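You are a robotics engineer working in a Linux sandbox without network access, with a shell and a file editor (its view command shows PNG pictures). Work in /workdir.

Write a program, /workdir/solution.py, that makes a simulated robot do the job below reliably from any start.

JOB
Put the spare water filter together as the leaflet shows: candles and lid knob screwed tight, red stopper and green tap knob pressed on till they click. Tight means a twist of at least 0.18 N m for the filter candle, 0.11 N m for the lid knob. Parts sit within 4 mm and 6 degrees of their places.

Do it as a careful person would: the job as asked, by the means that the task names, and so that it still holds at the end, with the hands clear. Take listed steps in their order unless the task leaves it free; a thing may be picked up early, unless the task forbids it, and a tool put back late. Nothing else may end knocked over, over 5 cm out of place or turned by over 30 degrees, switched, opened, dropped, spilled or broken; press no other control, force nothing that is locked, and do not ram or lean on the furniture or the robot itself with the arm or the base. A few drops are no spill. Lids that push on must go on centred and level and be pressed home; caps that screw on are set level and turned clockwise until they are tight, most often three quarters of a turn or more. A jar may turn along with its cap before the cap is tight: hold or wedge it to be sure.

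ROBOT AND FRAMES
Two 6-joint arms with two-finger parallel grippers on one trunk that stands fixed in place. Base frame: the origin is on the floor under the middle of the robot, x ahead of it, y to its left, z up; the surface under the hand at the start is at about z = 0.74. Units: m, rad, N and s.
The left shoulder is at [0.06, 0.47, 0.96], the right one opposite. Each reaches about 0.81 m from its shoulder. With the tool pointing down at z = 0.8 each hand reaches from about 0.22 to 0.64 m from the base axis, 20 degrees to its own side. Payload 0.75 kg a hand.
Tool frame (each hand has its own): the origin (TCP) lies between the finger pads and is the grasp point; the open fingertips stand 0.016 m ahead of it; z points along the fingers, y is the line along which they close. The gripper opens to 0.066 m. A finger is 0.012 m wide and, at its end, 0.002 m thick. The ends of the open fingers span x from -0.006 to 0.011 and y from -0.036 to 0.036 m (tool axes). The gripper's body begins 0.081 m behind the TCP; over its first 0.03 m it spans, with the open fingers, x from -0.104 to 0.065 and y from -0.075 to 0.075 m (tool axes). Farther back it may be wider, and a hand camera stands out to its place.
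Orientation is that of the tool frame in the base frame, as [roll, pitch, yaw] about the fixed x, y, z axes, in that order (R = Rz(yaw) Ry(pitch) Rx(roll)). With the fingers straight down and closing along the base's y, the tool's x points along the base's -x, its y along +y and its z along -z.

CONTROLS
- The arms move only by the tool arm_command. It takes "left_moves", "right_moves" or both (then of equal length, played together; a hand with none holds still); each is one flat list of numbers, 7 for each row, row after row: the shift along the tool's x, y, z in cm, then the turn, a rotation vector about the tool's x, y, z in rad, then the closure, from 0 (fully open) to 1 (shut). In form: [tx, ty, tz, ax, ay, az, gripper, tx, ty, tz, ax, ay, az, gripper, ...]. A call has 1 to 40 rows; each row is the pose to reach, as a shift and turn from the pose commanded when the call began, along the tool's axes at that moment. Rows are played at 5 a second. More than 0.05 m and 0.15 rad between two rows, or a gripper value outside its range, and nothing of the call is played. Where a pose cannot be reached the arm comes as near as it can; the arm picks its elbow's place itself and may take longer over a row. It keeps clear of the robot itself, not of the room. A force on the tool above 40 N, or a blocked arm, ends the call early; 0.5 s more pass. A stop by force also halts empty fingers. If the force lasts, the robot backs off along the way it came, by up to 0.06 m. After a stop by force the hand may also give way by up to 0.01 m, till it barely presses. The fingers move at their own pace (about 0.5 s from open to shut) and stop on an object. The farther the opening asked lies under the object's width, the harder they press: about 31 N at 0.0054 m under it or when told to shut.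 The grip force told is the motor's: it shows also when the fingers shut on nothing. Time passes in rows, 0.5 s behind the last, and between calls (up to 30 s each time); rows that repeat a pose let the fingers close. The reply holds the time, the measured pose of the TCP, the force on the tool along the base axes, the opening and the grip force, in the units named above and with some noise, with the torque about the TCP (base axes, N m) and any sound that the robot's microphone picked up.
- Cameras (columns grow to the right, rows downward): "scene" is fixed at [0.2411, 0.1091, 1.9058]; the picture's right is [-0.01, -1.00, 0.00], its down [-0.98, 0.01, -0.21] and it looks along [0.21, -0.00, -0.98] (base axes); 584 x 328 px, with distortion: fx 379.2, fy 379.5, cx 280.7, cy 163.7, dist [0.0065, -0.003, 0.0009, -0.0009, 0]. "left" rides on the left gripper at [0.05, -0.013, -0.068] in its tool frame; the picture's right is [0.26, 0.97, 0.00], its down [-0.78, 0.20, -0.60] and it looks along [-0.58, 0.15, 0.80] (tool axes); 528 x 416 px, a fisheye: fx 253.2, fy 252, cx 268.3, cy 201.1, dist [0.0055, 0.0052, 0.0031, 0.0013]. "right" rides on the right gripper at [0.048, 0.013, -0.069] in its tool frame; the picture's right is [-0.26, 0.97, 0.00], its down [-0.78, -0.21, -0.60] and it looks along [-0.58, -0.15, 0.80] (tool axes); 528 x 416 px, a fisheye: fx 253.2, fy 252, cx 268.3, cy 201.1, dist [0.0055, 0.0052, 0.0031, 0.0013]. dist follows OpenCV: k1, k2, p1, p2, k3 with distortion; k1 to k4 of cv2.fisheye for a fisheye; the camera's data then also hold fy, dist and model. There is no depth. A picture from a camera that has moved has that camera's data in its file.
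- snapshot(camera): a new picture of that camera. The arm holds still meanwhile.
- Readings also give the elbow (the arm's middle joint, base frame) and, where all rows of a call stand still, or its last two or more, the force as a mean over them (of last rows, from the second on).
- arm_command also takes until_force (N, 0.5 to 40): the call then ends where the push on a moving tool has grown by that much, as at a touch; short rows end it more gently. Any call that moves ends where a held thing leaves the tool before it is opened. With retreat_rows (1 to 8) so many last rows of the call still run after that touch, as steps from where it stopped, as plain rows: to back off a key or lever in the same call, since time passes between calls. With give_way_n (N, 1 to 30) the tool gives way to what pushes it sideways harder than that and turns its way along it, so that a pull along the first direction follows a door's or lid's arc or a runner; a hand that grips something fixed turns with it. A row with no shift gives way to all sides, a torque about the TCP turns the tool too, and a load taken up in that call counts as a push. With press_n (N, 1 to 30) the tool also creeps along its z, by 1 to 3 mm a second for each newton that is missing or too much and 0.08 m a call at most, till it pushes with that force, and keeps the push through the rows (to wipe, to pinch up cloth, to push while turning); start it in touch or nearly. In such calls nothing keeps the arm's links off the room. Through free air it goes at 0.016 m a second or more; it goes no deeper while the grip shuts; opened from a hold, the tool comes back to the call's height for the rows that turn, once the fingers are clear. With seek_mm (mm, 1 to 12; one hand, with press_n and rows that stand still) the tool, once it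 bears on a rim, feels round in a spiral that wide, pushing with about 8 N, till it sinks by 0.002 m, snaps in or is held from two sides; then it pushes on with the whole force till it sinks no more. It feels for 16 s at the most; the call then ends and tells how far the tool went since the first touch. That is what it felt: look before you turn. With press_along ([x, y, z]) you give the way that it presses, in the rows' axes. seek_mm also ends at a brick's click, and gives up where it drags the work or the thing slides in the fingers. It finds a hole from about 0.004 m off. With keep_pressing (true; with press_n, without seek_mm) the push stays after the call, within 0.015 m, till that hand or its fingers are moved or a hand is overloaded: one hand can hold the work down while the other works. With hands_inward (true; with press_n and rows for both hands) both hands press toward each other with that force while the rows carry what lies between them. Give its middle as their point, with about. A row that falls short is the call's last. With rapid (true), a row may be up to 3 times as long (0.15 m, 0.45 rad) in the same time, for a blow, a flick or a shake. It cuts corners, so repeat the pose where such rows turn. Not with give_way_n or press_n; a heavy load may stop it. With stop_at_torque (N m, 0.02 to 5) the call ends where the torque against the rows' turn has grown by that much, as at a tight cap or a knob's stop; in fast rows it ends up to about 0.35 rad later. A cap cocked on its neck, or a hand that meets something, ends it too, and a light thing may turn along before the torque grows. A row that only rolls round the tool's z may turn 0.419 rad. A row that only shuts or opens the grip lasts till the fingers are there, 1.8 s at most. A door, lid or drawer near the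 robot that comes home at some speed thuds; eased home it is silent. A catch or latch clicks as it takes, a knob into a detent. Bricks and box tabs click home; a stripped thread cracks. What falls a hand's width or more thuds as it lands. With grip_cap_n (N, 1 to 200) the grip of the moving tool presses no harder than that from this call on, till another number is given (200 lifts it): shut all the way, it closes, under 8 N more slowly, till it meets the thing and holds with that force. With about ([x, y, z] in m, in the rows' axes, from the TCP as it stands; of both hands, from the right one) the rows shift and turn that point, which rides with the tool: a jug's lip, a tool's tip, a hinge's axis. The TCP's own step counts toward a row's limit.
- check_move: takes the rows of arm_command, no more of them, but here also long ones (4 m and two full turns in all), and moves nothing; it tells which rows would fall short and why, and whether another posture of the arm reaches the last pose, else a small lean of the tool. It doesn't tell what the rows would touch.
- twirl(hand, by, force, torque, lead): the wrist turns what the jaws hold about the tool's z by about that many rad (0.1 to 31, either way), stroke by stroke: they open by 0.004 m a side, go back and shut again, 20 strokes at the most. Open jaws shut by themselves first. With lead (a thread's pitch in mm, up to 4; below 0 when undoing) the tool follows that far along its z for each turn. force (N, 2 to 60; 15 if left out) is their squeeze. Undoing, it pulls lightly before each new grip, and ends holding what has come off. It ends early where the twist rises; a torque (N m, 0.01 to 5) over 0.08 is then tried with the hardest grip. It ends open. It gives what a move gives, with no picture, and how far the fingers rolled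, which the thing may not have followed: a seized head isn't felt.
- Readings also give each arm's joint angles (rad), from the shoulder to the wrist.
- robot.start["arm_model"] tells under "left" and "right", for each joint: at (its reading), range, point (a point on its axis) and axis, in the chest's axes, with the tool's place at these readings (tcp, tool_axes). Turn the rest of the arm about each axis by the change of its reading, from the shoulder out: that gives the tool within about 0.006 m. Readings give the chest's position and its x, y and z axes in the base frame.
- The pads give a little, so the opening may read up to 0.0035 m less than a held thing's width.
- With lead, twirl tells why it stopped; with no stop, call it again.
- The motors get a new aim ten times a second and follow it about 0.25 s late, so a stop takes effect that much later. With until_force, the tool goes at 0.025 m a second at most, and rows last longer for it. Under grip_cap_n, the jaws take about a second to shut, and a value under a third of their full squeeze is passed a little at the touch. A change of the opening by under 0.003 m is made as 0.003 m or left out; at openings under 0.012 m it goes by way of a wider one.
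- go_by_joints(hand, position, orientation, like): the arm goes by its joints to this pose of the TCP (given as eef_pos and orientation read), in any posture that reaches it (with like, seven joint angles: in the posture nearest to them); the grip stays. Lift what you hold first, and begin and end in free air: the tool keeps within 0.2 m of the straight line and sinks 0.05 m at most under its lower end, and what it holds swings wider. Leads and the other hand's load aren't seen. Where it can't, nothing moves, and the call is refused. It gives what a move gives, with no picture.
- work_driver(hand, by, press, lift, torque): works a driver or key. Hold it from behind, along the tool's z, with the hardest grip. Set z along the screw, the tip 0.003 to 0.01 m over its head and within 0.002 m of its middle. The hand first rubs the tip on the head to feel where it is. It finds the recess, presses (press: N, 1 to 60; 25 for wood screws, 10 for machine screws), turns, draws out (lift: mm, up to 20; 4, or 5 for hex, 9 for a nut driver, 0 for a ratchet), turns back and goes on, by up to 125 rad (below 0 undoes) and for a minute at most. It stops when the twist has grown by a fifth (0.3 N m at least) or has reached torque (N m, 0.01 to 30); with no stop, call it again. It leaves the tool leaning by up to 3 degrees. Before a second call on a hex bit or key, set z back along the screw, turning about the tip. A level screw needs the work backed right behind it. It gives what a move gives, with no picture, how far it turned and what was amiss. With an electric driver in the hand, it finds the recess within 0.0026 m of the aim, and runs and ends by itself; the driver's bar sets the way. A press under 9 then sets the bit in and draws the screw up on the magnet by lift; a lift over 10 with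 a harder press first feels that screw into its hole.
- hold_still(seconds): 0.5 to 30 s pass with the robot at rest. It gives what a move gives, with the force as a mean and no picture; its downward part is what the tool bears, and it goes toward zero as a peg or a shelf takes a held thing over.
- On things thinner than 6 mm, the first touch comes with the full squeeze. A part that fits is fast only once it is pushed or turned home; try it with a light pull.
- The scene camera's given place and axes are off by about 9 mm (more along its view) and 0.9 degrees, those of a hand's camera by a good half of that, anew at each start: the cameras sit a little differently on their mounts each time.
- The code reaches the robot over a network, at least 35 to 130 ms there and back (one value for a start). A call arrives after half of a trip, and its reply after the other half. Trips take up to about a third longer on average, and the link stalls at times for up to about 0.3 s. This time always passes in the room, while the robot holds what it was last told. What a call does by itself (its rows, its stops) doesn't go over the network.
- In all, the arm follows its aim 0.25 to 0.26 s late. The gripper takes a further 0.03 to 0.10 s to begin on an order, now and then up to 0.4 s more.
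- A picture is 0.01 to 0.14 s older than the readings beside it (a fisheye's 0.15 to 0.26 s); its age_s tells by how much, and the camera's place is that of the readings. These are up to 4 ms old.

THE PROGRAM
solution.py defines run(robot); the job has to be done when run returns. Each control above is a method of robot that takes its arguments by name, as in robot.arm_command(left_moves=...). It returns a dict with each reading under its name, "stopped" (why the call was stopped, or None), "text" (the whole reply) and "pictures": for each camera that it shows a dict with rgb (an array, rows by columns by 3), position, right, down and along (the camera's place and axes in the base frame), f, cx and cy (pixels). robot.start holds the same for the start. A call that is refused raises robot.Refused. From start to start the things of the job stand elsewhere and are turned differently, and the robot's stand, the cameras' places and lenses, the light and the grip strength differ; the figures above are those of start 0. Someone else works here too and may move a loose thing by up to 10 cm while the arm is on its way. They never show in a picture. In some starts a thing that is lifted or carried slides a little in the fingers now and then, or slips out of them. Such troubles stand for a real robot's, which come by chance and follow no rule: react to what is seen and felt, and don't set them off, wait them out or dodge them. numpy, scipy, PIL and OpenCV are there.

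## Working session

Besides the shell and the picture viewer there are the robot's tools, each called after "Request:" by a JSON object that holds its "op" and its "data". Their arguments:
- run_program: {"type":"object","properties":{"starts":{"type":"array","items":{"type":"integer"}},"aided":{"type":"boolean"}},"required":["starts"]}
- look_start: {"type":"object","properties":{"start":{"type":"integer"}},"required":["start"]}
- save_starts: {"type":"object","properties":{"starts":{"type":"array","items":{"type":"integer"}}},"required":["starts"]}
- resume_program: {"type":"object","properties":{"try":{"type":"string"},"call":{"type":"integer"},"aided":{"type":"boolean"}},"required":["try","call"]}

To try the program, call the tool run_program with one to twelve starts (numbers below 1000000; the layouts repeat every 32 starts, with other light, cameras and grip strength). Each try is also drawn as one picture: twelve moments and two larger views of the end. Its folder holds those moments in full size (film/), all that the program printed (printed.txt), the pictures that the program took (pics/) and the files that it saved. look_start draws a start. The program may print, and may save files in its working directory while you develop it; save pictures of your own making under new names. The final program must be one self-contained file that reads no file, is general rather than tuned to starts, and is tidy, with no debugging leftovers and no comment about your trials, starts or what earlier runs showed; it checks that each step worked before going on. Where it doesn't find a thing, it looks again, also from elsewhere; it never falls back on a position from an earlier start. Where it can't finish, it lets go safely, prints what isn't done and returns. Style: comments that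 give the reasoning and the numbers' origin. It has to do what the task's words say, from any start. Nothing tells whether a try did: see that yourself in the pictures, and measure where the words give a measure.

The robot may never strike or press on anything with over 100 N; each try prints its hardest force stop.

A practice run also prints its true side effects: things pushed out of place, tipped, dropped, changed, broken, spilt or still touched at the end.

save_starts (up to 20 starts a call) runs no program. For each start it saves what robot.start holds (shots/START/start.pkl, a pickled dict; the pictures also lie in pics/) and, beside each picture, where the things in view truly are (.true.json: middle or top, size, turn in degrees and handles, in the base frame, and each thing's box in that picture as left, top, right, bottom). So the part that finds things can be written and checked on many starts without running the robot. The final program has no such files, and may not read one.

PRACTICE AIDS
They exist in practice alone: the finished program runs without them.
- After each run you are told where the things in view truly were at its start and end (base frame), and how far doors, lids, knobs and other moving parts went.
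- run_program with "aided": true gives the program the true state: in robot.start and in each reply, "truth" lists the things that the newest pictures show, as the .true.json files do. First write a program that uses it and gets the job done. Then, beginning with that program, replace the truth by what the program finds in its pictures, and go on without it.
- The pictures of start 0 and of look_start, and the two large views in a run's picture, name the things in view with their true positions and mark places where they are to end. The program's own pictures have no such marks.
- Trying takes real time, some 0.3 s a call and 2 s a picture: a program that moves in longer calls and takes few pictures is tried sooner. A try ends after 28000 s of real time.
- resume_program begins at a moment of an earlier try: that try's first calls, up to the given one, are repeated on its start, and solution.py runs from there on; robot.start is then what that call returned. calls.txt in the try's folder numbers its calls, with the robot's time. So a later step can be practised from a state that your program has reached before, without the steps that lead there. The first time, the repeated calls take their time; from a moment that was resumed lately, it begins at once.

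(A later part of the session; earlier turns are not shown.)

```bash
cd /workdir && for s in 3 12; do echo == $s; sed -n '/CHECKPOINT survey/,$p' runs/018_start$s/log.txt | grep -v 'held .* in \|^    [~^a-z]\|File' | cut -c1-420; done
```

```text
== 3
[64] CHECKPOINT survey t=105
[74]   saw upper chamber 2.2 1.8 1.5 yaw 90.3 score 0.61 moved 0.8/0.4
[74] turn 0.6565698343722974
[74]   saw upper chamber 2.1 1.9 1.6 yaw 0.5 score 0.64 moved 0.2/0.3
[74] CHECKPOINT chamber t=136
[74]  next_move seal right lean 0 -> upper chamber [ 0.48  -0.218  0.745] (0s)
[83]   saw upper chamber 2.3 2.1 1.2 yaw 0.4 score 0.73 moved 0.5/0.3
[89]   saw seal 3.9 1.1 1.8 score 0.47 moved 1.6/0.3
[95]  lower 0.5 F [-2.1, 0.5, -0.5] (3s)
[97]  take seal width 9.0 tool miss [ 0.1 -0.1  1.4] (12s)
[103]   saw held seal 3.4 1.6 0.1 tilt 0/1 score 0.31 moved 2.0/0.3
[103]   saw upper chamber 2.3 2.0 1.2 yaw 0.4 score 0.73 moved 0.1/0.1
[107]   saw held seal 3.4 1.9 0.8 tilt 1/1 score 0.07 moved 0.5/0.4
[107]   saw upper chamber 2.5 1.8 1.2 yaw 0.4 score 0.67 moved 0.3/0.0
[107]    STACK [ 0.49 -0.25  0.74] -90.0 0 | candle seal [-30. -12.  32.] y-29 t1
[116]    STACK [ 0.49 -0.25  0.74] -90.0 0 | candle seal [-30. -12.  23.] y-29 t1
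[126]  lower 11.9 F [-0.4, -0.9, 7.2] (11s)
[126]    HEIGHT 0.00386396380099608
[126]    STACK [ 0.49 -0.25  0.74] -90.0 0 | candle seal [-32. -11.  13.] y-29 t1
[131]    STACK [ 0.49 -0.25  0.74] -90.0 0 | candle seal [-34.  -9.  12.] y-28 t13
[131] CHECKPOINT seal0 t=197
[131]  next_move seal right lean 0 -> upper chamber [ 0.481 -0.278  0.745] (0s)
[142]   saw upper chamber 2.6 2.0 1.1 yaw 0.6 score 0.78 moved 0.2/0.4
[149]   saw seal 3.6 2.9 1.4 score 0.48 moved 1.6/0.2
[154]  lower 0.5 F [-1.2, 0.4, 0.0] (2s)
[155]  take seal width 8.7 tool miss [0.7 0.6 1.6] (13s)
[162]   saw held seal 3.1 1.9 -0.1 tilt 1/2 score 0.20 moved 1.4/0.2
[162]   saw upper chamber 2.7 2.3 1.5 yaw 0.6 score 0.76 moved 0.5/0.1
[166]   saw held seal 3.5 1.2 0.1 tilt 1/2 score 0.01 moved 0.0/0.0
[166]   saw upper chamber 2.9 2.5 1.7 yaw 0.6 score 0.15 moved 0.3/0.0
[166]    STACK [ 0.49 -0.25  0.74] -90.0 0 | candle seal [-34.  -9.  12.] y-28 t13 | candle seal [ 29. -14.  31.] y57 t2
[172]    STACK [ 0.49 -0.25  0.74] -90.0 0 | candle seal [-34.  -9.  12.] y-28 t13 | candle seal [ 28. -12.  19.] y57 t1
[182]  lower 8.4 F [-4.2, -1.4, 8.2] (11s)
[182]    HEIGHT 0.00038150717981078747
[182]    STACK [ 0.49  -0.249  0.74 ] -90.0 0 | candle seal [-33.  -9.  12.] y-28 t13 | candle seal [ 30. -11.  10.] y57 t2
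[187]    STACK [ 0.49  -0.249  0.74 ] -90.0 0 | candle seal [-33.  -9.  12.] y-28 t13 | candle seal [ 30. -11.   8.] y56 t0
[187] CHECKPOINT seal1 t=269
[187]  next_move candle right lean 2 -> None [ 0.251 -0.123  0.758] (0s)
[193]   saw candle 1.9 0.2 -0.6 tilt 91/92 score 0.49 moved 1.6/0.2
[199]  lower -0.5 F [0.3, -0.9, 1.1] (3s)
[201]  take candle width 31.3 tool miss [ 0.2 -2.4 -1.3] (11s)
[208]   saw held candle 1.8 2.3 -0.3 tilt 93/92 score 0.45 moved 1.7/2.2
[215]  lower 1.9 F [-2.0, -1.8, 9.0] (7s)
[218]  set_down  (25s)
[218]  next_move candle right lean 46 -> holder [ 0.322 -0.322  0.748] (0s)
[229]   saw holder 3.0 0.5 0.3 yaw 0.4 score 0.79 moved 0.5/0.2
[236]   saw candle 0.5 2.0 0.1 tilt 91/92 score 0.57 moved 1.6/0.8
[242]  lower -0.7 F [-3.2, -1.8, 3.9] (4s)
[243]  take candle width 31.3 tool miss [-1.2 -0.  -1. ] (12s)
[250]   saw held candle 2.7 0.2 -0.8 tilt 2/1 score 0.77 moved 1.4/1.6
[250]   saw holder 2.8 0.5 0.6 yaw 0.4 score 0.70 moved 0.4/0.0
[263]  lower 2.1 F [-1.0, -1.0, 6.6] (10s)
[266]  set_down  (26s)
[266]  next_move candle right lean 0 -> upper chamber [ 0.48  -0.217  0.747] (0s)
[276]   saw upper chamber 2.5 1.7 1.0 yaw -1.0 score 0.70 moved 0.8/1.7
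[283]   saw candle 3.5 0.5 -0.8 score 0.73 moved 2.6/0.2
[292]  lower -1.2 F [-1.0, -0.5, 0.6] (3s)
[293]  take candle width 31.7 tool miss [-1.3  1.1 -3. ] (13s)
[299]   saw held candle 3.7 2.4 -0.3 score 0.51 moved 0.5/0.1
[299]   saw upper chamber 2.6 1.7 0.9 yaw -1.0 score 0.74 moved 0.1/0.0
[303]   saw held candle 3.1 2.2 -0.2 tilt 0/1 score 0.61 moved 0.2/0.2
[303]   saw upper chamber 2.6 1.6 1.2 yaw -1.0 score 0.64 moved 0.3/0.0
[303]    STACK [ 0.49  -0.249  0.74 ] -90.0 0 | candle seal [-33.  -9.  12.] y-28 t13 | candle seal [ 30. -11.   8.] y56 t0 | filter candle [-30. -11.  74.] y-54 t1
[312]    STACK [ 0.49  -0.249  0.74 ] -90.0 0 | candle seal [-33. -10.  12.] y-27 t12 | candle seal [ 30. -11.   8.] y56 t0 | filter candle [-29. -12.  64.] y-54 t0
[324]  lower 9.9 F [1.7, 0.7, 5.5] (11s)
[324]    HEIGHT 0.0019438327679135517
[324]    STACK [ 0.49 -0.25  0.74] -90.0 0 | candle seal [-30. -12.   8.] y-18 t0 | candle seal [ 30. -13.   8.] y57 t0 | filter candle [-30. -12.  50.] y-54 t0
[324] CHECKPOINT candleset t=442
[325]    >> twirl {'hand': 'right', 'by': 3.0, 'force': 20, 'torque': 0.25, 'lead': 2} fingers rolled: 3.002 | strokes: 2
[325] [ 0.4805 -0.2169  0.8156] [-0.2, -0.1, 1.4] 0.049
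[327]    STACK [ 0.49 -0.25  0.74] -91.0 0 | candle seal [-29.8 -12.5   8. ] y-18 t0 | candle seal [ 30.2 -12.5   8. ] y56 t0 | filter candle [-29.8 -12.5  49. ] y134 t0
[328]    >> twirl {'hand': 'right', 'by': 3.0, 'force': 20, 'torque': 0.25, 'lead': 2} fingers rolled: 3.002 | strokes: 3
[328] [ 0.4813 -0.2153  0.8167] [0.8, 0.8, 0.2] 0.0492
[330]    STACK [ 0.487 -0.246  0.74 ] -91.0 0 | candle seal [-29.8 -11.5   8. ] y-19 t0 | candle seal [ 30.2 -12.5   8. ] y56 t0 | filter candle [-30.8 -11.5  48. ] y-32 t0
[331]    >> twirl {'hand': 'right', 'by': 3.0, 'force': 20, 'torque': 0.25, 'lead': 2} fingers rolled: 3.002 | strokes: 2
[331] [ 0.4834 -0.2119  0.8186] [-0.5, -0.2, 0.6] 0.0497
[333]    STACK [ 0.472 -0.244  0.74 ] -125.0 0 | candle seal [-29.4 -12.    8. ] y-53 t0 | candle seal [ 30.8 -12.6   8. ] y22 t0 | filter candle [-30.  -11.2  47. ] y158 t0
[334]    >> twirl {'hand': 'right', 'by': 3.0, 'force': 20, 'torque': 0.25, 'lead': 2} fingers rolled: 3.002 | strokes: 3
[334] [ 0.4868 -0.2087  0.8202] [0.5, 0.6, -0.7] 0.0504
[336]    STACK [ 0.471 -0.236  0.74 ] -136.0 0 | candle seal [-30.2 -12.5   8. ] y-64 t0 | candle seal [ 30.6 -12.9   8. ] y11 t0 | filter candle [-30.2 -12.5  47. ] y-9 t0
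[336] CHECKPOINT twirl t=517
== 12
[64] CHECKPOINT survey t=104
[72]   saw upper chamber 0.3 -3.6 0.9 yaw 85.3 score 0.65 moved 0.7/0.5
[72] turn 0.6480850864998736
[72]   saw upper chamber 0.3 -3.6 1.1 yaw 0.0 score 0.68 moved 0.2/1.3
[72] CHECKPOINT chamber t=133
[72]  next_move seal right lean 0 -> upper chamber [ 0.473 -0.219  0.745] (0s)
[80]   saw upper chamber 0.4 -3.6 1.2 yaw 0.3 score 0.75 moved 0.2/0.4
[87]   saw seal 0.4 -3.6 0.9 score 0.48 moved 0.9/0.2
[95]  lower -0.3 F [-1.7, -0.6, 1.3] (3s)
[96]  take seal width 8.7 tool miss [-0.  -1.   0.1] (13s)
[103]   saw held seal 0.9 -2.3 0.3 score 0.37 moved 1.3/0.3
[103]   saw upper chamber 0.5 -4.1 1.0 yaw 0.2 score 0.76 moved 0.5/0.1
[107]   saw held seal 0.4 -3.3 1.0 score 0.08 moved 0.3/0.1
[107]   saw upper chamber 0.7 -4.1 1.2 yaw 0.3 score 0.65 moved 0.3/0.1
[107]    STACK [ 0.487 -0.244  0.74 ] -85.0 0 | candle seal [-28.2 -12.6  31. ] y74 t0
[113]    STACK [ 0.487 -0.244  0.74 ] -85.0 0 | candle seal [-28.2 -12.6  19. ] y74 t0
[122]  lower 10.1 F [-0.4, -0.1, 12.1] (9s)
[122]    HEIGHT 0.002135242430324487
[122]    STACK [ 0.487 -0.244  0.74 ] -85.0 0 | candle seal [-29.  -10.5  11. ] y75 t1
[127]    STACK [ 0.487 -0.244  0.74 ] -85.0 0 | candle seal [-30.1 -11.4   8. ] y75 t0
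[127] CHECKPOINT seal0 t=194
[127]  next_move seal right lean 0 -> upper chamber [ 0.479 -0.279  0.745] (0s)
[139]   saw upper chamber 0.6 -3.5 1.1 yaw 0.4 score 0.80 moved 0.5/0.3
[145]   saw seal -0.2 -3.7 0.8 score 0.47 moved 1.1/0.2
[154]  lower -0.6 F [-0.4, -0.9, 0.9] (4s)
[157]  take seal width 9.3 tool miss [ 0.3  0.8 -2. ] (15s)
[164]   saw held seal 2.3 -4.5 0.1 score 0.08 moved 0.7/0.1
[164]   saw upper chamber 0.9 -3.3 1.1 yaw 0.3 score 0.73 moved 0.4/0.1
[168]   saw held seal 0.8 -3.1 0.8 score 0.07 moved 2.1/0.3
[168]   saw upper chamber 1.0 -3.1 1.6 yaw 0.3 score 0.27 moved 0.6/0.1
[168]    STACK [ 0.487 -0.244  0.74 ] -85.0 0 | candle seal [-30.1 -11.4   8. ] y75 t0 | candle seal [ 27.8 -14.5  32. ] y145 t0
[174]    STACK [ 0.487 -0.244  0.74 ] -85.0 0 | candle seal [-30.1 -11.4   8. ] y75 t0 | candle seal [ 31.1 -11.8  20. ] y145 t0
[183]  lower 11.2 F [-4.7, -2.1, 7.9] (11s)
[183]    HEIGHT 0.0031833722996258487
[183]    STACK [ 0.487 -0.244  0.74 ] -85.0 0 | candle seal [-30.1 -11.4   8. ] y75 t0 | candle seal [ 31.  -12.8  13. ] y146 t1
[188]    STACK [ 0.487 -0.246  0.74 ] -85.0 0 | candle seal [-30.1 -11.4   8. ] y75 t0 | candle seal [ 30.  -12.7   8. ] y171 t0
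[188] CHECKPOINT seal1 t=265
[188]  next_move candle right lean 42 -> holder [ 0.32  -0.45   0.748] (0s)
[198]   saw holder -0.1 -2.4 0.1 yaw -0.5 score 0.78 moved 0.7/0.5
[207]   saw candle -2.4 -3.7 0.3 tilt 91/92 score 0.58 moved 2.5/0.2
[215]  lower -0.3 F [-1.3, -0.3, 2.7] (4s)
[218]  take candle width 31.5 tool miss [-2.  -1.2  0.6] (18s)
[224]   saw held candle -0.5 -1.4 -0.7 tilt 1/1 score 0.71 moved 1.0/1.0
[224]   saw holder -0.2 -2.6 0.3 yaw -0.4 score 0.64 moved 0.2/0.1
[237]  lower 3.0 F [-1.2, 0.2, 8.4] (11s)
[240]  set_down  (29s)
[240]  next_move candle right lean 0 -> upper chamber [ 0.473 -0.218  0.747] (0s)
[251]   saw upper chamber 0.0 -3.1 1.3 yaw -0.0 score 0.73 moved 2.2/0.5
[256]   saw candle -0.8 -2.8 -0.9 score 0.76 moved 3.4/0.3
[265]  lower -1.8 F [1.3, 0.0, 1.4] (3s)
[266]  take candle width 31.8 tool miss [ 3.8 -0.7 -3.6] (10s)
[270]   saw held candle -0.0 -2.6 0.3 score 0.53 moved 1.2/0.1
[270]   saw upper chamber -0.2 -2.7 1.0 yaw -0.0 score 0.78 moved 0.6/0.1
[275]   saw held candle -0.1 -1.8 0.3 score 0.43 moved 0.6/0.2
[275]   saw upper chamber -0.1 -2.3 1.0 yaw -0.0 score 0.80 moved 0.3/0.1
[275]    STACK [ 0.487 -0.246  0.74 ] -85.0 0 | candle seal [-30.1 -11.4   8. ] y75 t0 | candle seal [ 30.  -12.7   8. ] y171 t0 | filter candle [-29.1 -11.5  73. ] y137 t0
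[284]    STACK [ 0.487 -0.246  0.74 ] -85.0 0 | candle seal [-30.1 -11.4   8. ] y75 t0 | candle seal [ 30.  -12.7   8. ] y171 t0 | filter candle [-29.2 -12.5  62. ] y137 t0
[295]  lower 10.9 F [-5.4, -3.5, 4.3] (11s)
[295]    HEIGHT 0.002907115953367019
[295]    STACK [ 0.486 -0.247  0.74 ] -85.0 0 | candle seal [-29.2 -12.5   8. ] y75 t0 | candle seal [ 30.1 -11.7   8. ] y171 t0 | filter candle [-30.2 -12.4  49. ] y137 t0
[295] CHECKPOINT candleset t=400
[296]    >> twirl {'hand': 'right', 'by': 3.0, 'force': 20, 'torque': 0.25, 'lead': 2} fingers rolled: 3.002 | strokes: 3
[296] [ 0.4759 -0.2189  0.8203] [-1.3, 0.0, 1.5] 0.0498
[298]    STACK [ 0.487 -0.244  0.74 ] -88.0 0 | candle seal [-29.4 -12.    8. ] y72 t0 | candle seal [ 30.6 -12.1   8. ] y168 t0 | filter candle [-29.4 -12.   49. ] y-32 t0
[299]    >> twirl {'hand': 'right', 'by': 3.0, 'force': 20, 'torque': 0.25, 'lead': 2} fingers rolled: 3.002 | strokes: 2
[299] [ 0.4795 -0.2196  0.8221] [1.3, 0.8, 0.4] 0.0489
[301]    STACK [ 0.486 -0.242  0.74 ] -96.0 0 | candle seal [-28.9 -12.1   8. ] y64 t0 | candle seal [ 31.4 -11.8   8. ] y160 t0 | filter candle [-29.9 -12.2  48. ] y158 t0
[302]    >> twirl {'hand': 'right', 'by': 3.0, 'force': 20, 'torque': 0.25, 'lead': 2} fingers rolled: 3.002 | strokes: 3
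[302] [ 0.4804 -0.2168  0.8218] [1.2, 2.3, 2.6] 0.0507
[304]    STACK [ 0.449 -0.211  0.74 ] 150.0 0 | candle seal [-29.3 -11.2   8. ] y-51 t0 | candle seal [ 31.2 -12.    8. ] y46 t0 | filter candle [-30.2 -11.7  48. ] y-14 t0
[305]    >> twirl {'hand': 'right', 'by': 3.0, 'force': 20, 'torque': 0.25, 'lead': 2} fingers rolled: 3.002 | strokes: 3
[305] [ 0.4758 -0.2185  0.8178] [2.8, 0.9, -0.6] 0.0657
[307]    STACK [ 0.46 -0.21  0.74] 130.0 0 | candle seal [-30.1 -12.6   8. ] y-70 t0 | candle seal [ 30.8 -11.5   8. ] y26 t0 | filter candle [-29.5 -11.8  47. ] y-174 t0
[307] CHECKPOINT twirl t=497
```

```bash
cd /workdir && for s in 6 11; do echo == $s; sed -n '/CHECKPOINT chamber/,$p' runs/018_start$s/log.txt | grep -v 'held .* in \|^    [~^a-z]\|File' | cut -c1-230; done
```

```text
== 6
[74] CHECKPOINT chamber t=133
[74]  next_move seal right lean 0 -> upper chamber [ 0.446 -0.213  0.744] (0s)
[82]   saw upper chamber 0.6 4.0 1.0 yaw 0.3 score 0.76 moved 0.8/0.6
[88]   saw seal -2.4 2.5 0.7 score 0.52 moved 1.1/0.2
[96]  lower -2.1 F [-2.6, -4.1, 0.7] (4s)
[98]  take seal width 9.3 tool miss [ 0.9 -0.1 -3. ] (13s)
[104]   saw held seal 0.2 4.0 0.2 tilt 0/2 score 0.33 moved 2.7/0.2
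[104]   saw upper chamber 0.8 3.6 1.1 yaw 0.4 score 0.77 moved 0.4/0.0
[108]   saw held seal 0.6 4.0 0.2 tilt 0/2 score 0.06 moved 0.1/0.1
[108]   saw upper chamber 0.9 3.4 1.1 yaw 0.4 score 0.66 moved 0.2/0.1
[108]    STACK [ 0.464 -0.243  0.74 ] -77.0 0 | candle seal [-29.6 -12.7  32. ] y-2 t2
[109]    STACK [ 0.464 -0.243  0.74 ] -77.0 0 | candle seal [-29.4 -11.7  22. ] y-2 t2
[115]  lower 12.8 F [-3.6, -2.4, 8.1] (7s)
[115]    HEIGHT 0.004760606203223057
[115]    STACK [ 0.465 -0.243  0.74 ] -77.0 0 | candle seal [-29.1 -14.8  14. ] y-2 t2
[120]    STACK [ 0.465 -0.243  0.74 ] -77.0 0 | candle seal [-29.3 -15.8  12. ] y-2 t12
[120] CHECKPOINT seal0 t=184
[120]  next_move seal right lean 5 -> upper chamber [ 0.46  -0.271  0.745] (0s)
[133]   saw upper chamber -0.1 4.0 1.1 yaw 0.1 score 0.82 moved 0.5/0.3
[140]   saw seal 0.5 5.7 0.9 score 0.49 moved 1.0/0.1
[144]  lower -0.0 F [-3.4, -1.4, 1.1] (2s)
[146]  take seal width 9.0 tool miss [ 0.  -0.4  1.1] (14s)
[152]   saw held seal 0.7 3.3 -0.1 tilt 0/3 score 0.26 moved 1.1/0.1
[152]   saw upper chamber 0.0 4.1 1.1 yaw 0.1 score 0.76 moved 0.2/0.1
[156]   saw held seal 0.5 3.9 0.2 tilt 0/3 score 0.07 moved 0.2/0.2
[156]   saw upper chamber 0.4 3.4 0.8 yaw 0.1 score 0.50 moved 0.8/0.1
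[156]    STACK [ 0.465 -0.243  0.74 ] -77.0 0 | candle seal [ 27.9 -12.6  33. ] y124 t3 | candle seal [-29.3 -15.8  12. ] y-2 t12
[161]    STACK [ 0.465 -0.243  0.74 ] -77.0 0 | candle seal [ 29.8 -13.   20. ] y124 t2 | candle seal [-29.3 -15.8  12. ] y-2 t12
[172]  lower 9.0 F [-0.5, 0.2, 6.7] (12s)
[172]    HEIGHT 0.0009811017420088344
[172]    STACK [ 0.465 -0.243  0.74 ] -77.0 0 | candle seal [ 30.5 -10.1  11. ] y123 t7 | candle seal [-29.1 -14.8  12. ] y-2 t12
[177]    STACK [ 0.465 -0.243  0.74 ] -77.0 0 | candle seal [ 30.3 -11.1   8. ] y119 t0 | candle seal [-29.1 -14.8  12. ] y-2 t12
[177] CHECKPOINT seal1 t=255
[177] Traceback (most recent call last):
    STEPS = [('survey', Job.survey), ('chamber', s_chamber), ('seal0', lambda j: s_seal(j, 0)), ('seal1', lambda j: s_seal(j, 1)), ('candleset', lambda j: s_candle_set(j, 0)), ('twirl', s_twirl)]
                                                                                                                                                           ~~~~~~~~~~~~^^^^^^
                              ~~~~~^^^^^^^^^^^^^^^^^^^^^^^^^^^^^^^^^^^^^^^^^^^^^^^^^^^^^^^^^^^^^^^^^^^^^^^^^^
                         ~~~~~~~~^^^^^^^^^
                        ~~~~~~~~~~~~~~^^^^^^^^^^^^^^^^^^^^^
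                         ~^^^^^^^^^^^^^^^
<run_path>.Trouble: no way was found to take the candle where it has to go

== 11
[72] CHECKPOINT chamber t=135
[72]  next_move seal right lean 5 -> upper chamber [ 0.524 -0.321  0.744] (0s)
[78]   saw upper chamber -3.6 -1.3 0.8 yaw 0.1 score 0.77 moved 0.3/0.2
[88]   saw seal -3.3 -1.5 0.1 score 0.48 moved 0.6/0.1
[96]  lower -2.2 F [5.9, -1.6, -1.7] (3s)
[98]  take seal width 9.1 tool miss [0.1 1.  0.1] (16s)
[104]   saw held seal -3.6 -0.3 -1.6 tilt 1/2 score 0.41 moved 2.2/0.3
[104]   saw upper chamber -3.8 -1.3 0.7 yaw 0.1 score 0.71 moved 0.2/0.0
[108]   saw held seal -4.2 -0.5 -1.1 tilt 0/1 score 0.01 moved 0.0/0.0
[108]   saw upper chamber -3.9 -1.6 1.0 yaw 0.1 score 0.57 moved 0.4/0.1
[108]    STACK [ 0.54 -0.35  0.74] -90.0 0 | candle seal [-29. -12.  32.] y-20 t1
[114]    STACK [ 0.54 -0.35  0.74] -90.0 0 | candle seal [-29. -13.  21.] y-19 t1
[123]  lower 10.4 F [-1.1, 0.0, 7.6] (10s)
[123]    HEIGHT 0.0023966479236454744
[123]    STACK [ 0.54 -0.35  0.74] -90.0 0 | candle seal [-30. -10.  13.] y-20 t1
[128]    STACK [ 0.535 -0.347  0.74 ] -88.0 0 | candle seal [-28.3  -8.   12. ] y-14 t12
[128] CHECKPOINT seal0 t=200
[128] Traceback (most recent call last):
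    STEPS = [('survey', Job.survey), ('chamber', s_chamber), ('seal0', lambda j: s_seal(j, 0)), ('seal1', lambda j: s_seal(j, 1)), ('candleset', lambda j: s_candle_set(j, 0)), ('twirl', s_twirl)]
                                                                                                                    ~~~~~~^^^^^^
                                    ~~~~~^^^^^^^^^^^^^^^^^^^^^^^^^^^^^^^^^^^^^^^^^^^^^^^^^^^^^^^^^^^^^^^^^^^^^^^^^
                         ~~~~~~~~^^^^^^^^^
                        ~~~~~~~~~~~~~~^^^^^^^^^^^^^^^^^^^^^
                         ~^^^^^^^^^^^^^^^
<run_path>.Trouble: no way was found to take the seal where it has to go
```

```bash
cd /workdir && wc -l src/*.py exp/*.py && cat mk.sh lg.sh
```

```text
    90 src/a_geometry.py
   242 src/b_arm.py
   235 src/c_parts.py
   416 src/d_vision.py
   371 src/e_plan.py
   236 src/f_hands.py
    51 src/g_job.py
    24 exp/col.py
    62 exp/dev.py
    76 exp/devjob.py
    20 exp/e1.py
    18 exp/e10.py
    47 exp/e11.py
    29 exp/e12.py
    38 exp/e2.py
    29 exp/e3.py
    26 exp/e4.py
    33 exp/e5.py
    16 exp/e6.py
    18 exp/e7.py
    13 exp/e8.py
    13 exp/e9.py
    55 exp/lib0.py
    53 exp/p1.py
    11 exp/p2.py
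    10 exp/t1.py
    17 exp/t10.py
    24 exp/t11.py
     6 exp/t12.py
     7 exp/t13.py
    24 exp/t14.py
    30 exp/t15.py
    13 exp/t16.py
    15 exp/t17.py
    22 exp/t18.py
    10 exp/t19.py
    15 exp/t2.py
     9 exp/t20.py
    48 exp/t3.py
    46 exp/t4.py
    12 exp/t5.py
    38 exp/t6.py
    20 exp/t7.py
    14 exp/t8.py
    31 exp/t9.py
   175 exp/vis0.py
  2808 total
#!/bin/bash
# mk.sh exp/eN.py : dev build ; mk.sh : final build
cd /workdir; if [ -n "$1" ]; then cat src/*.py exp/dev.py exp/devjob.py "$1" > solution.py; else cat src/*.py > solution.py; fi; python3 -m py_compile solution.py
#!/bin/bash
# lg.sh RUN [tail lines]
for d in /workdir/runs/$1*; do echo "== $(basename $d)"; grep -v '^  *\^\|^    \|File "/.*in g$' $d/log.txt | tail -n ${2:-40} | cut -c1-${3:-220}; done
```

```bash
cd /workdir && cat src/a_geometry.py src/b_arm.py
```

```text
import re

import cv2
import numpy as np
from scipy.optimize import least_squares
from scipy.spatial.transform import Rotation

MM = 0.001
DEG = np.pi / 180
UP = np.array([0.0, 0.0, 1.0])


class Trouble(Exception):
    """A step that could not be done; the message says which and why."""


# ----------------------------------------------------------------------------
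# Rigid motions. Poses are 4x4 matrices; leading axes hold batches of them.
# ----------------------------------------------------------------------------

def shift(x=0.0, y=0.0, z=0.0):
    place = np.stack(np.broadcast_arrays(x, y, z), -1)
    T = np.tile(np.eye(4), place.shape[:-1] + (1, 1))
    T[..., :3, 3] = place
    return T


def spin(axis, angle):
    """A turn about the axis 'x', 'y' or 'z'."""
    angle = np.asarray(angle, float)
    i, j = {"x": (1, 2), "y": (2, 0), "z": (0, 1)}[axis]
    T = np.tile(np.eye(4), angle.shape + (1, 1))
    T[..., i, i] = T[..., j, j] = np.cos(angle)
    T[..., j, i] = np.sin(angle)
    T[..., i, j] = -np.sin(angle)
    return T


def pose(place, axes):
    T = np.eye(4)
    T[:3, :3], T[:3, 3] = axes, place
    return T


def inv(T):
    U = np.array(T, float)
    U[..., :3, :3] = np.swapaxes(T[..., :3, :3], -1, -2)
    U[..., :3, 3] = -np.einsum("...ji,...j->...i", T[..., :3, :3], T[..., :3, 3])
    return U


def apply(T, points):
    points = np.asarray(points, float)
    if points.ndim == 1:
        return T[..., :3, :3] @ points + T[..., :3, 3]
    return points @ np.swapaxes(T[..., :3, :3], -1, -2) + T[..., None, :3, 3]


def twist(x):
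    """The pose for six numbers: a shift, then a rotation vector."""
    return pose(x[:3], cv2.Rodrigues(np.array(x[3:6], float))[0])


def untwist(T):
    return np.r_[T[:3, 3], Rotation.from_matrix(T[:3, :3]).as_rotvec()]


def norm(v):
    return np.linalg.norm(v, axis=-1)


def unit(v):
    return v / (norm(v)[..., None] + 1e-12)


def wrap(angle):
    return (angle + np.pi) % (2 * np.pi) - np.pi


def angle_between(a, b):
    return np.arctan2(norm(np.cross(a, b)), np.sum(a * b, -1))


def turn_onto(a, b):
    """The smallest turn that takes direction a to direction b."""
    return twist(np.r_[0, 0, 0, unit(np.cross(a, b)) * angle_between(a, b)])


def millimetres(*rows):
    return np.array(rows, float) * MM


# ----------------------------------------------------------------------------
# The arms
# ----------------------------------------------------------------------------

# Link lengths, and the angle by which the upper arm's dog-leg sets the elbow off, as in robot.start["arm_model"].
UPPER_ARM, FOREARM, HAND, DOG_LEG = 0.3059, 0.3, 0.1997, 0.1974
SHOULDER = {"left": np.array([0.06, 0.47, 0.96]), "right": np.array([0.06, -0.47, 0.96])}
# Waist, shoulder, elbow, forearm roll, wrist pitch, wrist roll. These ranges lie inside the robot's own: they keep the
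# elbow and the wrist from straightening (singular), and the hand from folding onto the forearm.
JOINT_LOW = np.array([-1.2, -1.5, 0.40, -2.2, 0.25, -2.9])
JOINT_HIGH = np.array([2.0, 1.21, 2.75, 2.2, 1.95, 2.9])
FULL_OPENING = 0.066
# The hand cameras' places in the tool frame as the robot gives them (shift, rotation vector).
GIVEN_MOUNT = {"left": twist([0.0479, -0.0127, -0.07, -0.5434, -0.4185, 1.2642]),
               "right": twist([0.0479, 0.0127, -0.07, -0.4477, -0.5825, 1.7592])}
# Half the play that friction leaves each joint when its aim is ramped to and fro (rad), without the shoulder's load.
DEAD_BAND = np.array([2.5, -1.5, 4.0, 2.3, 3.5, 2.0]) * 1e-3
# The joints' springs (N m a rad), from the force readings as single aims are moved with the hand blocked.
STIFFNESS = np.array([70, 300, 230, 25, 72, 7])


class Link:
    """The robot and its newest readings."""

    def __init__(self, robot):
        self.robot = robot
        self.reply = robot.start
        self.sounds = []

    def call(self, control, **arguments):
        reply = getattr(self.robot, control)(**arguments)
        if "left_eef_pos" in reply:
            self.reply = reply
        self.sounds += re.findall(r"heard: (.*)", reply["text"])
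        return reply


class Arm:
    """One arm, addressed in true poses.

    The joints read off by constant angles and the shoulder stands a little off its place, so the true pose of the
    tool is base * (ideal arm at reading + offsets). Both, and the camera's mount, are found by calibrate().
    """

    def __init__(self, link, side):
        self.link, self.side = link, side
        self.sign = 1 if side == "right" else -1
        self.shoulder = SHOULDER[side]
        self.offsets, self.base, self.mount = np.zeros(6), np.eye(4), GIVEN_MOUNT[side]
        self.cast = np.zeros(3)
        self.aim, self.sag = self.q, np.zeros(6)
        self.closure = 0.0
        self.held = None

    # Kinematics

    def chain(self, q):
        """The frames after each joint of the ideal arm; the last is the tool's."""
        q = np.asarray(q, float)
        waist = shift(*self.shoulder) @ spin("z", self.sign * q[..., 0])
        upper = waist @ spin("y", q[..., 1] + DOG_LEG)
        elbow = upper @ shift(z=UPPER_ARM) @ spin("y", q[..., 2] - DOG_LEG)
        roll = elbow @ shift(z=FOREARM) @ spin("z", self.sign * q[..., 3])
        wrist = roll @ spin("y", q[..., 4])
        return waist, upper, elbow, roll, wrist, wrist @ spin("z", self.sign * q[..., 5]) @ shift(z=HAND)

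    def ideal_ik(self, T):
        """Joint angles of the ideal arm with the elbow up; NaN beyond its reach."""
        wrist = T[..., :3, 3] - HAND * T[..., :3, 2] - self.shoulder
        d = norm(wrist)
        waist = np.arctan2(wrist[..., 1], wrist[..., 0])
        line = np.arctan2(norm(wrist[..., :2]), wrist[..., 2])
        with np.errstate(invalid="ignore"):
            upper = line - np.arccos((UPPER_ARM**2 + d * d - FOREARM**2) / (2 * UPPER_ARM * d))
            fore = line + np.arccos((FOREARM**2 + d * d - UPPER_ARM**2) / (2 * FOREARM * d))
        M = spin("y", -fore) @ spin("z", -waist) @ T
        return np.stack([self.sign * waist, upper - DOG_LEG, fore - upper + DOG_LEG,
                         self.sign * np.arctan2(M[..., 1, 2], M[..., 0, 2]),
                         np.arctan2(norm(M[..., :2, 2]), M[..., 2, 2]),
                         self.sign * np.arctan2(M[..., 2, 1], -M[..., 2, 0])], -1)

    def fk(self, q):
        return self.base @ self.chain(q + self.offsets)[-1]

    def ik(self, T):
        return self.ideal_ik(inv(self.base) @ T) - self.offsets

    def strain(self, q):
        """How awkward a posture is: 0 well inside the joints' ranges, infinite outside them."""
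        room = np.minimum(q - JOINT_LOW, JOINT_HIGH - q)
        cost = (np.clip(1 - room / [0.2, 0.2, 0.3, 0.9, 0.4, 0.4], 0, 1) ** 2).sum(-1)
        return np.where((room >= 0).all(-1), cost, np.inf)

    # Readings

    def reading(self, name):
        return self.link.reply[f"{self.side}_{name}"]

    @property
    def q(self):
        """The joint readings, taken from the pose reading, which is the less noisy of the two."""
        axes = Rotation.from_euler("xyz", self.reading("orientation")).as_matrix()
        q = self.ideal_ik(pose(self.reading("eef_pos"), axes))
        coarse = np.delete(np.array(self.reading("joint angles"), float), 2)
        return q if abs(q - coarse).max() < 0.03 else coarse

    @property
    def tool(self):
        return self.fk(self.q)

    @property
    def width(self):
        return self.reading("grip_width")

    @property
    def load(self):
        """The upward force on the tool."""
        return self.reading("wrist_force")[2]

    # Motion

    def rows(self, aims, closures):
        """Rows for arm_command that lead through these joint aims."""
        steps = inv(self.chain(self.aim)[-1]) @ self.chain(aims)[-1]
        turns = Rotation.from_matrix(steps[:, :3, :3]).as_rotvec()
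        return np.c_[steps[:, :3, 3] * 100, turns, np.broadcast_to(closures, len(aims))].ravel().tolist()

    def play(self, aims, closures=None, free=True, **options):
        """One arm_command; the sag is learnt from it unless the hand may be bearing on something. Returns why it was
        stopped, or None."""
        closures = np.atleast_1d(self.closure if closures is None else closures)
        before = self.q
        reply = self.link.call("arm_command", **{f"{self.side}_moves": self.rows(aims, closures)}, **options)
        self.closure = float(closures[-1])
        if reply["stopped"]:
            # The robot has put the commanded pose where the tool is, or beside it on the row's line.
            self.aim = self.q + self.sag * ("row's line" in reply["stopped"])
        elif free:
            self.learn_sag(before, aims)
        else:
            self.aim = aims[-1]
        return reply["stopped"]

    def nudge(self, aim):
        """A small step in or near touch. The row is repeated, so that the force is read as a mean."""
        return self.play(np.array([aim] * 3), free=False)

    def relax(self):
        """Take the load off the joints' springs, so that nothing jumps when the fingers open."""
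        self.nudge(self.q + self.sag)

    def band(self):
        """Friction lets each joint rest this far (rad) to either side of its aim; the shoulder's grows with its load."""
        reach = norm((self.chain(self.q)[3][:3, 3] - self.shoulder)[:2])
        return DEAD_BAND + [0, 0.028 * reach, 0, 0, 0, 0]

    def learn_sag(self, before, aims):
        """A joint that has just been driven along trails its aim by sag + heading * band."""
        line = np.vstack([self.aim, aims])
        band, lag = self.band(), aims[-1] - self.q
        rest = before.copy()
        heading = np.zeros(6)
        for aim in line[1:]:
            pulled = np.clip(rest, aim - self.sag - band, aim - self.sag + band)
            heading = np.where(pulled != rest, np.sign(pulled - rest), heading)
            rest = pulled
        driven = (heading != 0) & (abs(line[-1] - self.sag - rest) > 0.9 * band)
        self.sag = np.where(driven, lag - heading * band, np.clip(self.sag, lag - band, lag + band))
        self.aim = aims[-1]

    def follow(self, path, speed=0.04, **options):
        """Play a line through joint aims, easing in and out; speed is in m a row."""
        path = np.vstack([self.aim, path])
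        fine = np.vstack([np.linspace(a, b, 24, endpoint=False) for a, b in zip(path, path[1:])] + [path[-1]])
        T = self.chain(fine)[-1]
        cosine = (np.einsum("nij,nij->n", T[1:, :3, :3], T[:-1, :3, :3]) - 1) / 2
        effort = np.maximum(norm(np.diff(T[:, :3, 3], axis=0)) / speed,
                            np.arccos(np.clip(cosine, -1, 1)) / min(0.12, 5 * speed))
        length = np.r_[0, np.cumsum(effort + 1e-9)]
        pace = np.ones(int(np.ceil(length[-1])))
        if len(pace) > 2:
            pace = np.r_[0.3, 0.7, pace[2:], 0.7, 0.3]
        marks = np.cumsum(pace) / pace.sum() * length[-1]
        aims = np.stack([np.interp(marks, length, column) for column in fine.T], 1)
        # 20 rows of 0.12 rad keep a call's rotation vectors clear of their wrap at pi.
        for start in range(0, len(aims), 20):
            stopped = self.play(aims[start:start + 20], **options)
            if stopped:
                return stopped
        return None

    def glide(self, T, speed=0.02, **options):
        """Move the tool along a straight line to T, each joint aimed ahead by its friction."""
        start = self.tool
        step = untwist(inv(start) @ T)
        count = int(norm(step[:3]) / 0.015 + norm(step[3:]) / 0.1) + 1
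        line = self.ik(np.array([start @ twist(step * (k + 1) / count) for k in range(count)]))
        if not np.isfinite(line).all():
            raise Trouble(f"a straight move leaves the {self.side} arm's reach")
        line[:, 5] = np.unwrap(np.r_[self.q[5], line[:, 5]])[1:]
        return self.follow(self.lead(line), speed, **options)

    def lead(self, line):
        """Aims that make the joints follow this line; one that has next to no way to go is left alone."""
        heading = np.sign(np.diff(np.vstack([self.q, line]), axis=0))
        matters = abs(line - self.q) > 2e-3
        return np.where(matters, line + self.sag + heading * self.band(), self.aim)

    def settle(self, T, tolerance=1.2 * MM):
        """Glide to T until the readings agree; a turn counts by what it does 0.1 m from the TCP."""
        for _ in range(4):
            miss = untwist(inv(T) @ self.tool)
            if max(norm(miss[:3]), 0.1 * norm(miss[3:])) < tolerance or self.glide(T):
                return

    def trim(self, point, goal, tolerance=0.4 * MM):
        """Bring a point that rides with the tool over goal with the wrist alone, whose steps are the finest."""
        for _ in range(5):
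            q, T = self.q, self.tool
            miss = (goal - apply(T, point))[:2]
            if norm(miss) < tolerance:
                return
            moved = self.fk(q + 1e-4 * np.eye(6)[3:])
            slope = (apply(moved, point) - apply(T, point))[:, :2].T / 1e-4
            step = np.linalg.solve(slope.T @ slope + np.diag([1e-3, 1e-3, 0.1]), slope.T @ miss)
            step = np.r_[0, 0, 0, np.clip(step, -0.02, 0.02)]
            aim = np.where(abs(step) > 1e-3, q + step + self.sag + np.sign(step) * self.band(), self.aim)
            if self.play(aim[None]):
                return

    def spring(self, force):
        """How far the aims must lie beyond the joints for the tool to press straight down with that force."""
        q = self.q
        rise = (self.fk(q + 1e-4 * np.eye(6))[:, 2, 3] - self.fk(q)[2, 3]) / 1e-4
        return -force * rise / STIFFNESS

    def grip(self, opening):
        closure = float(np.clip(1 - opening / FULL_OPENING, 0, 1))
        if closure != self.closure:
            self.play(np.array([self.aim] * 2), closure, free=False)
```

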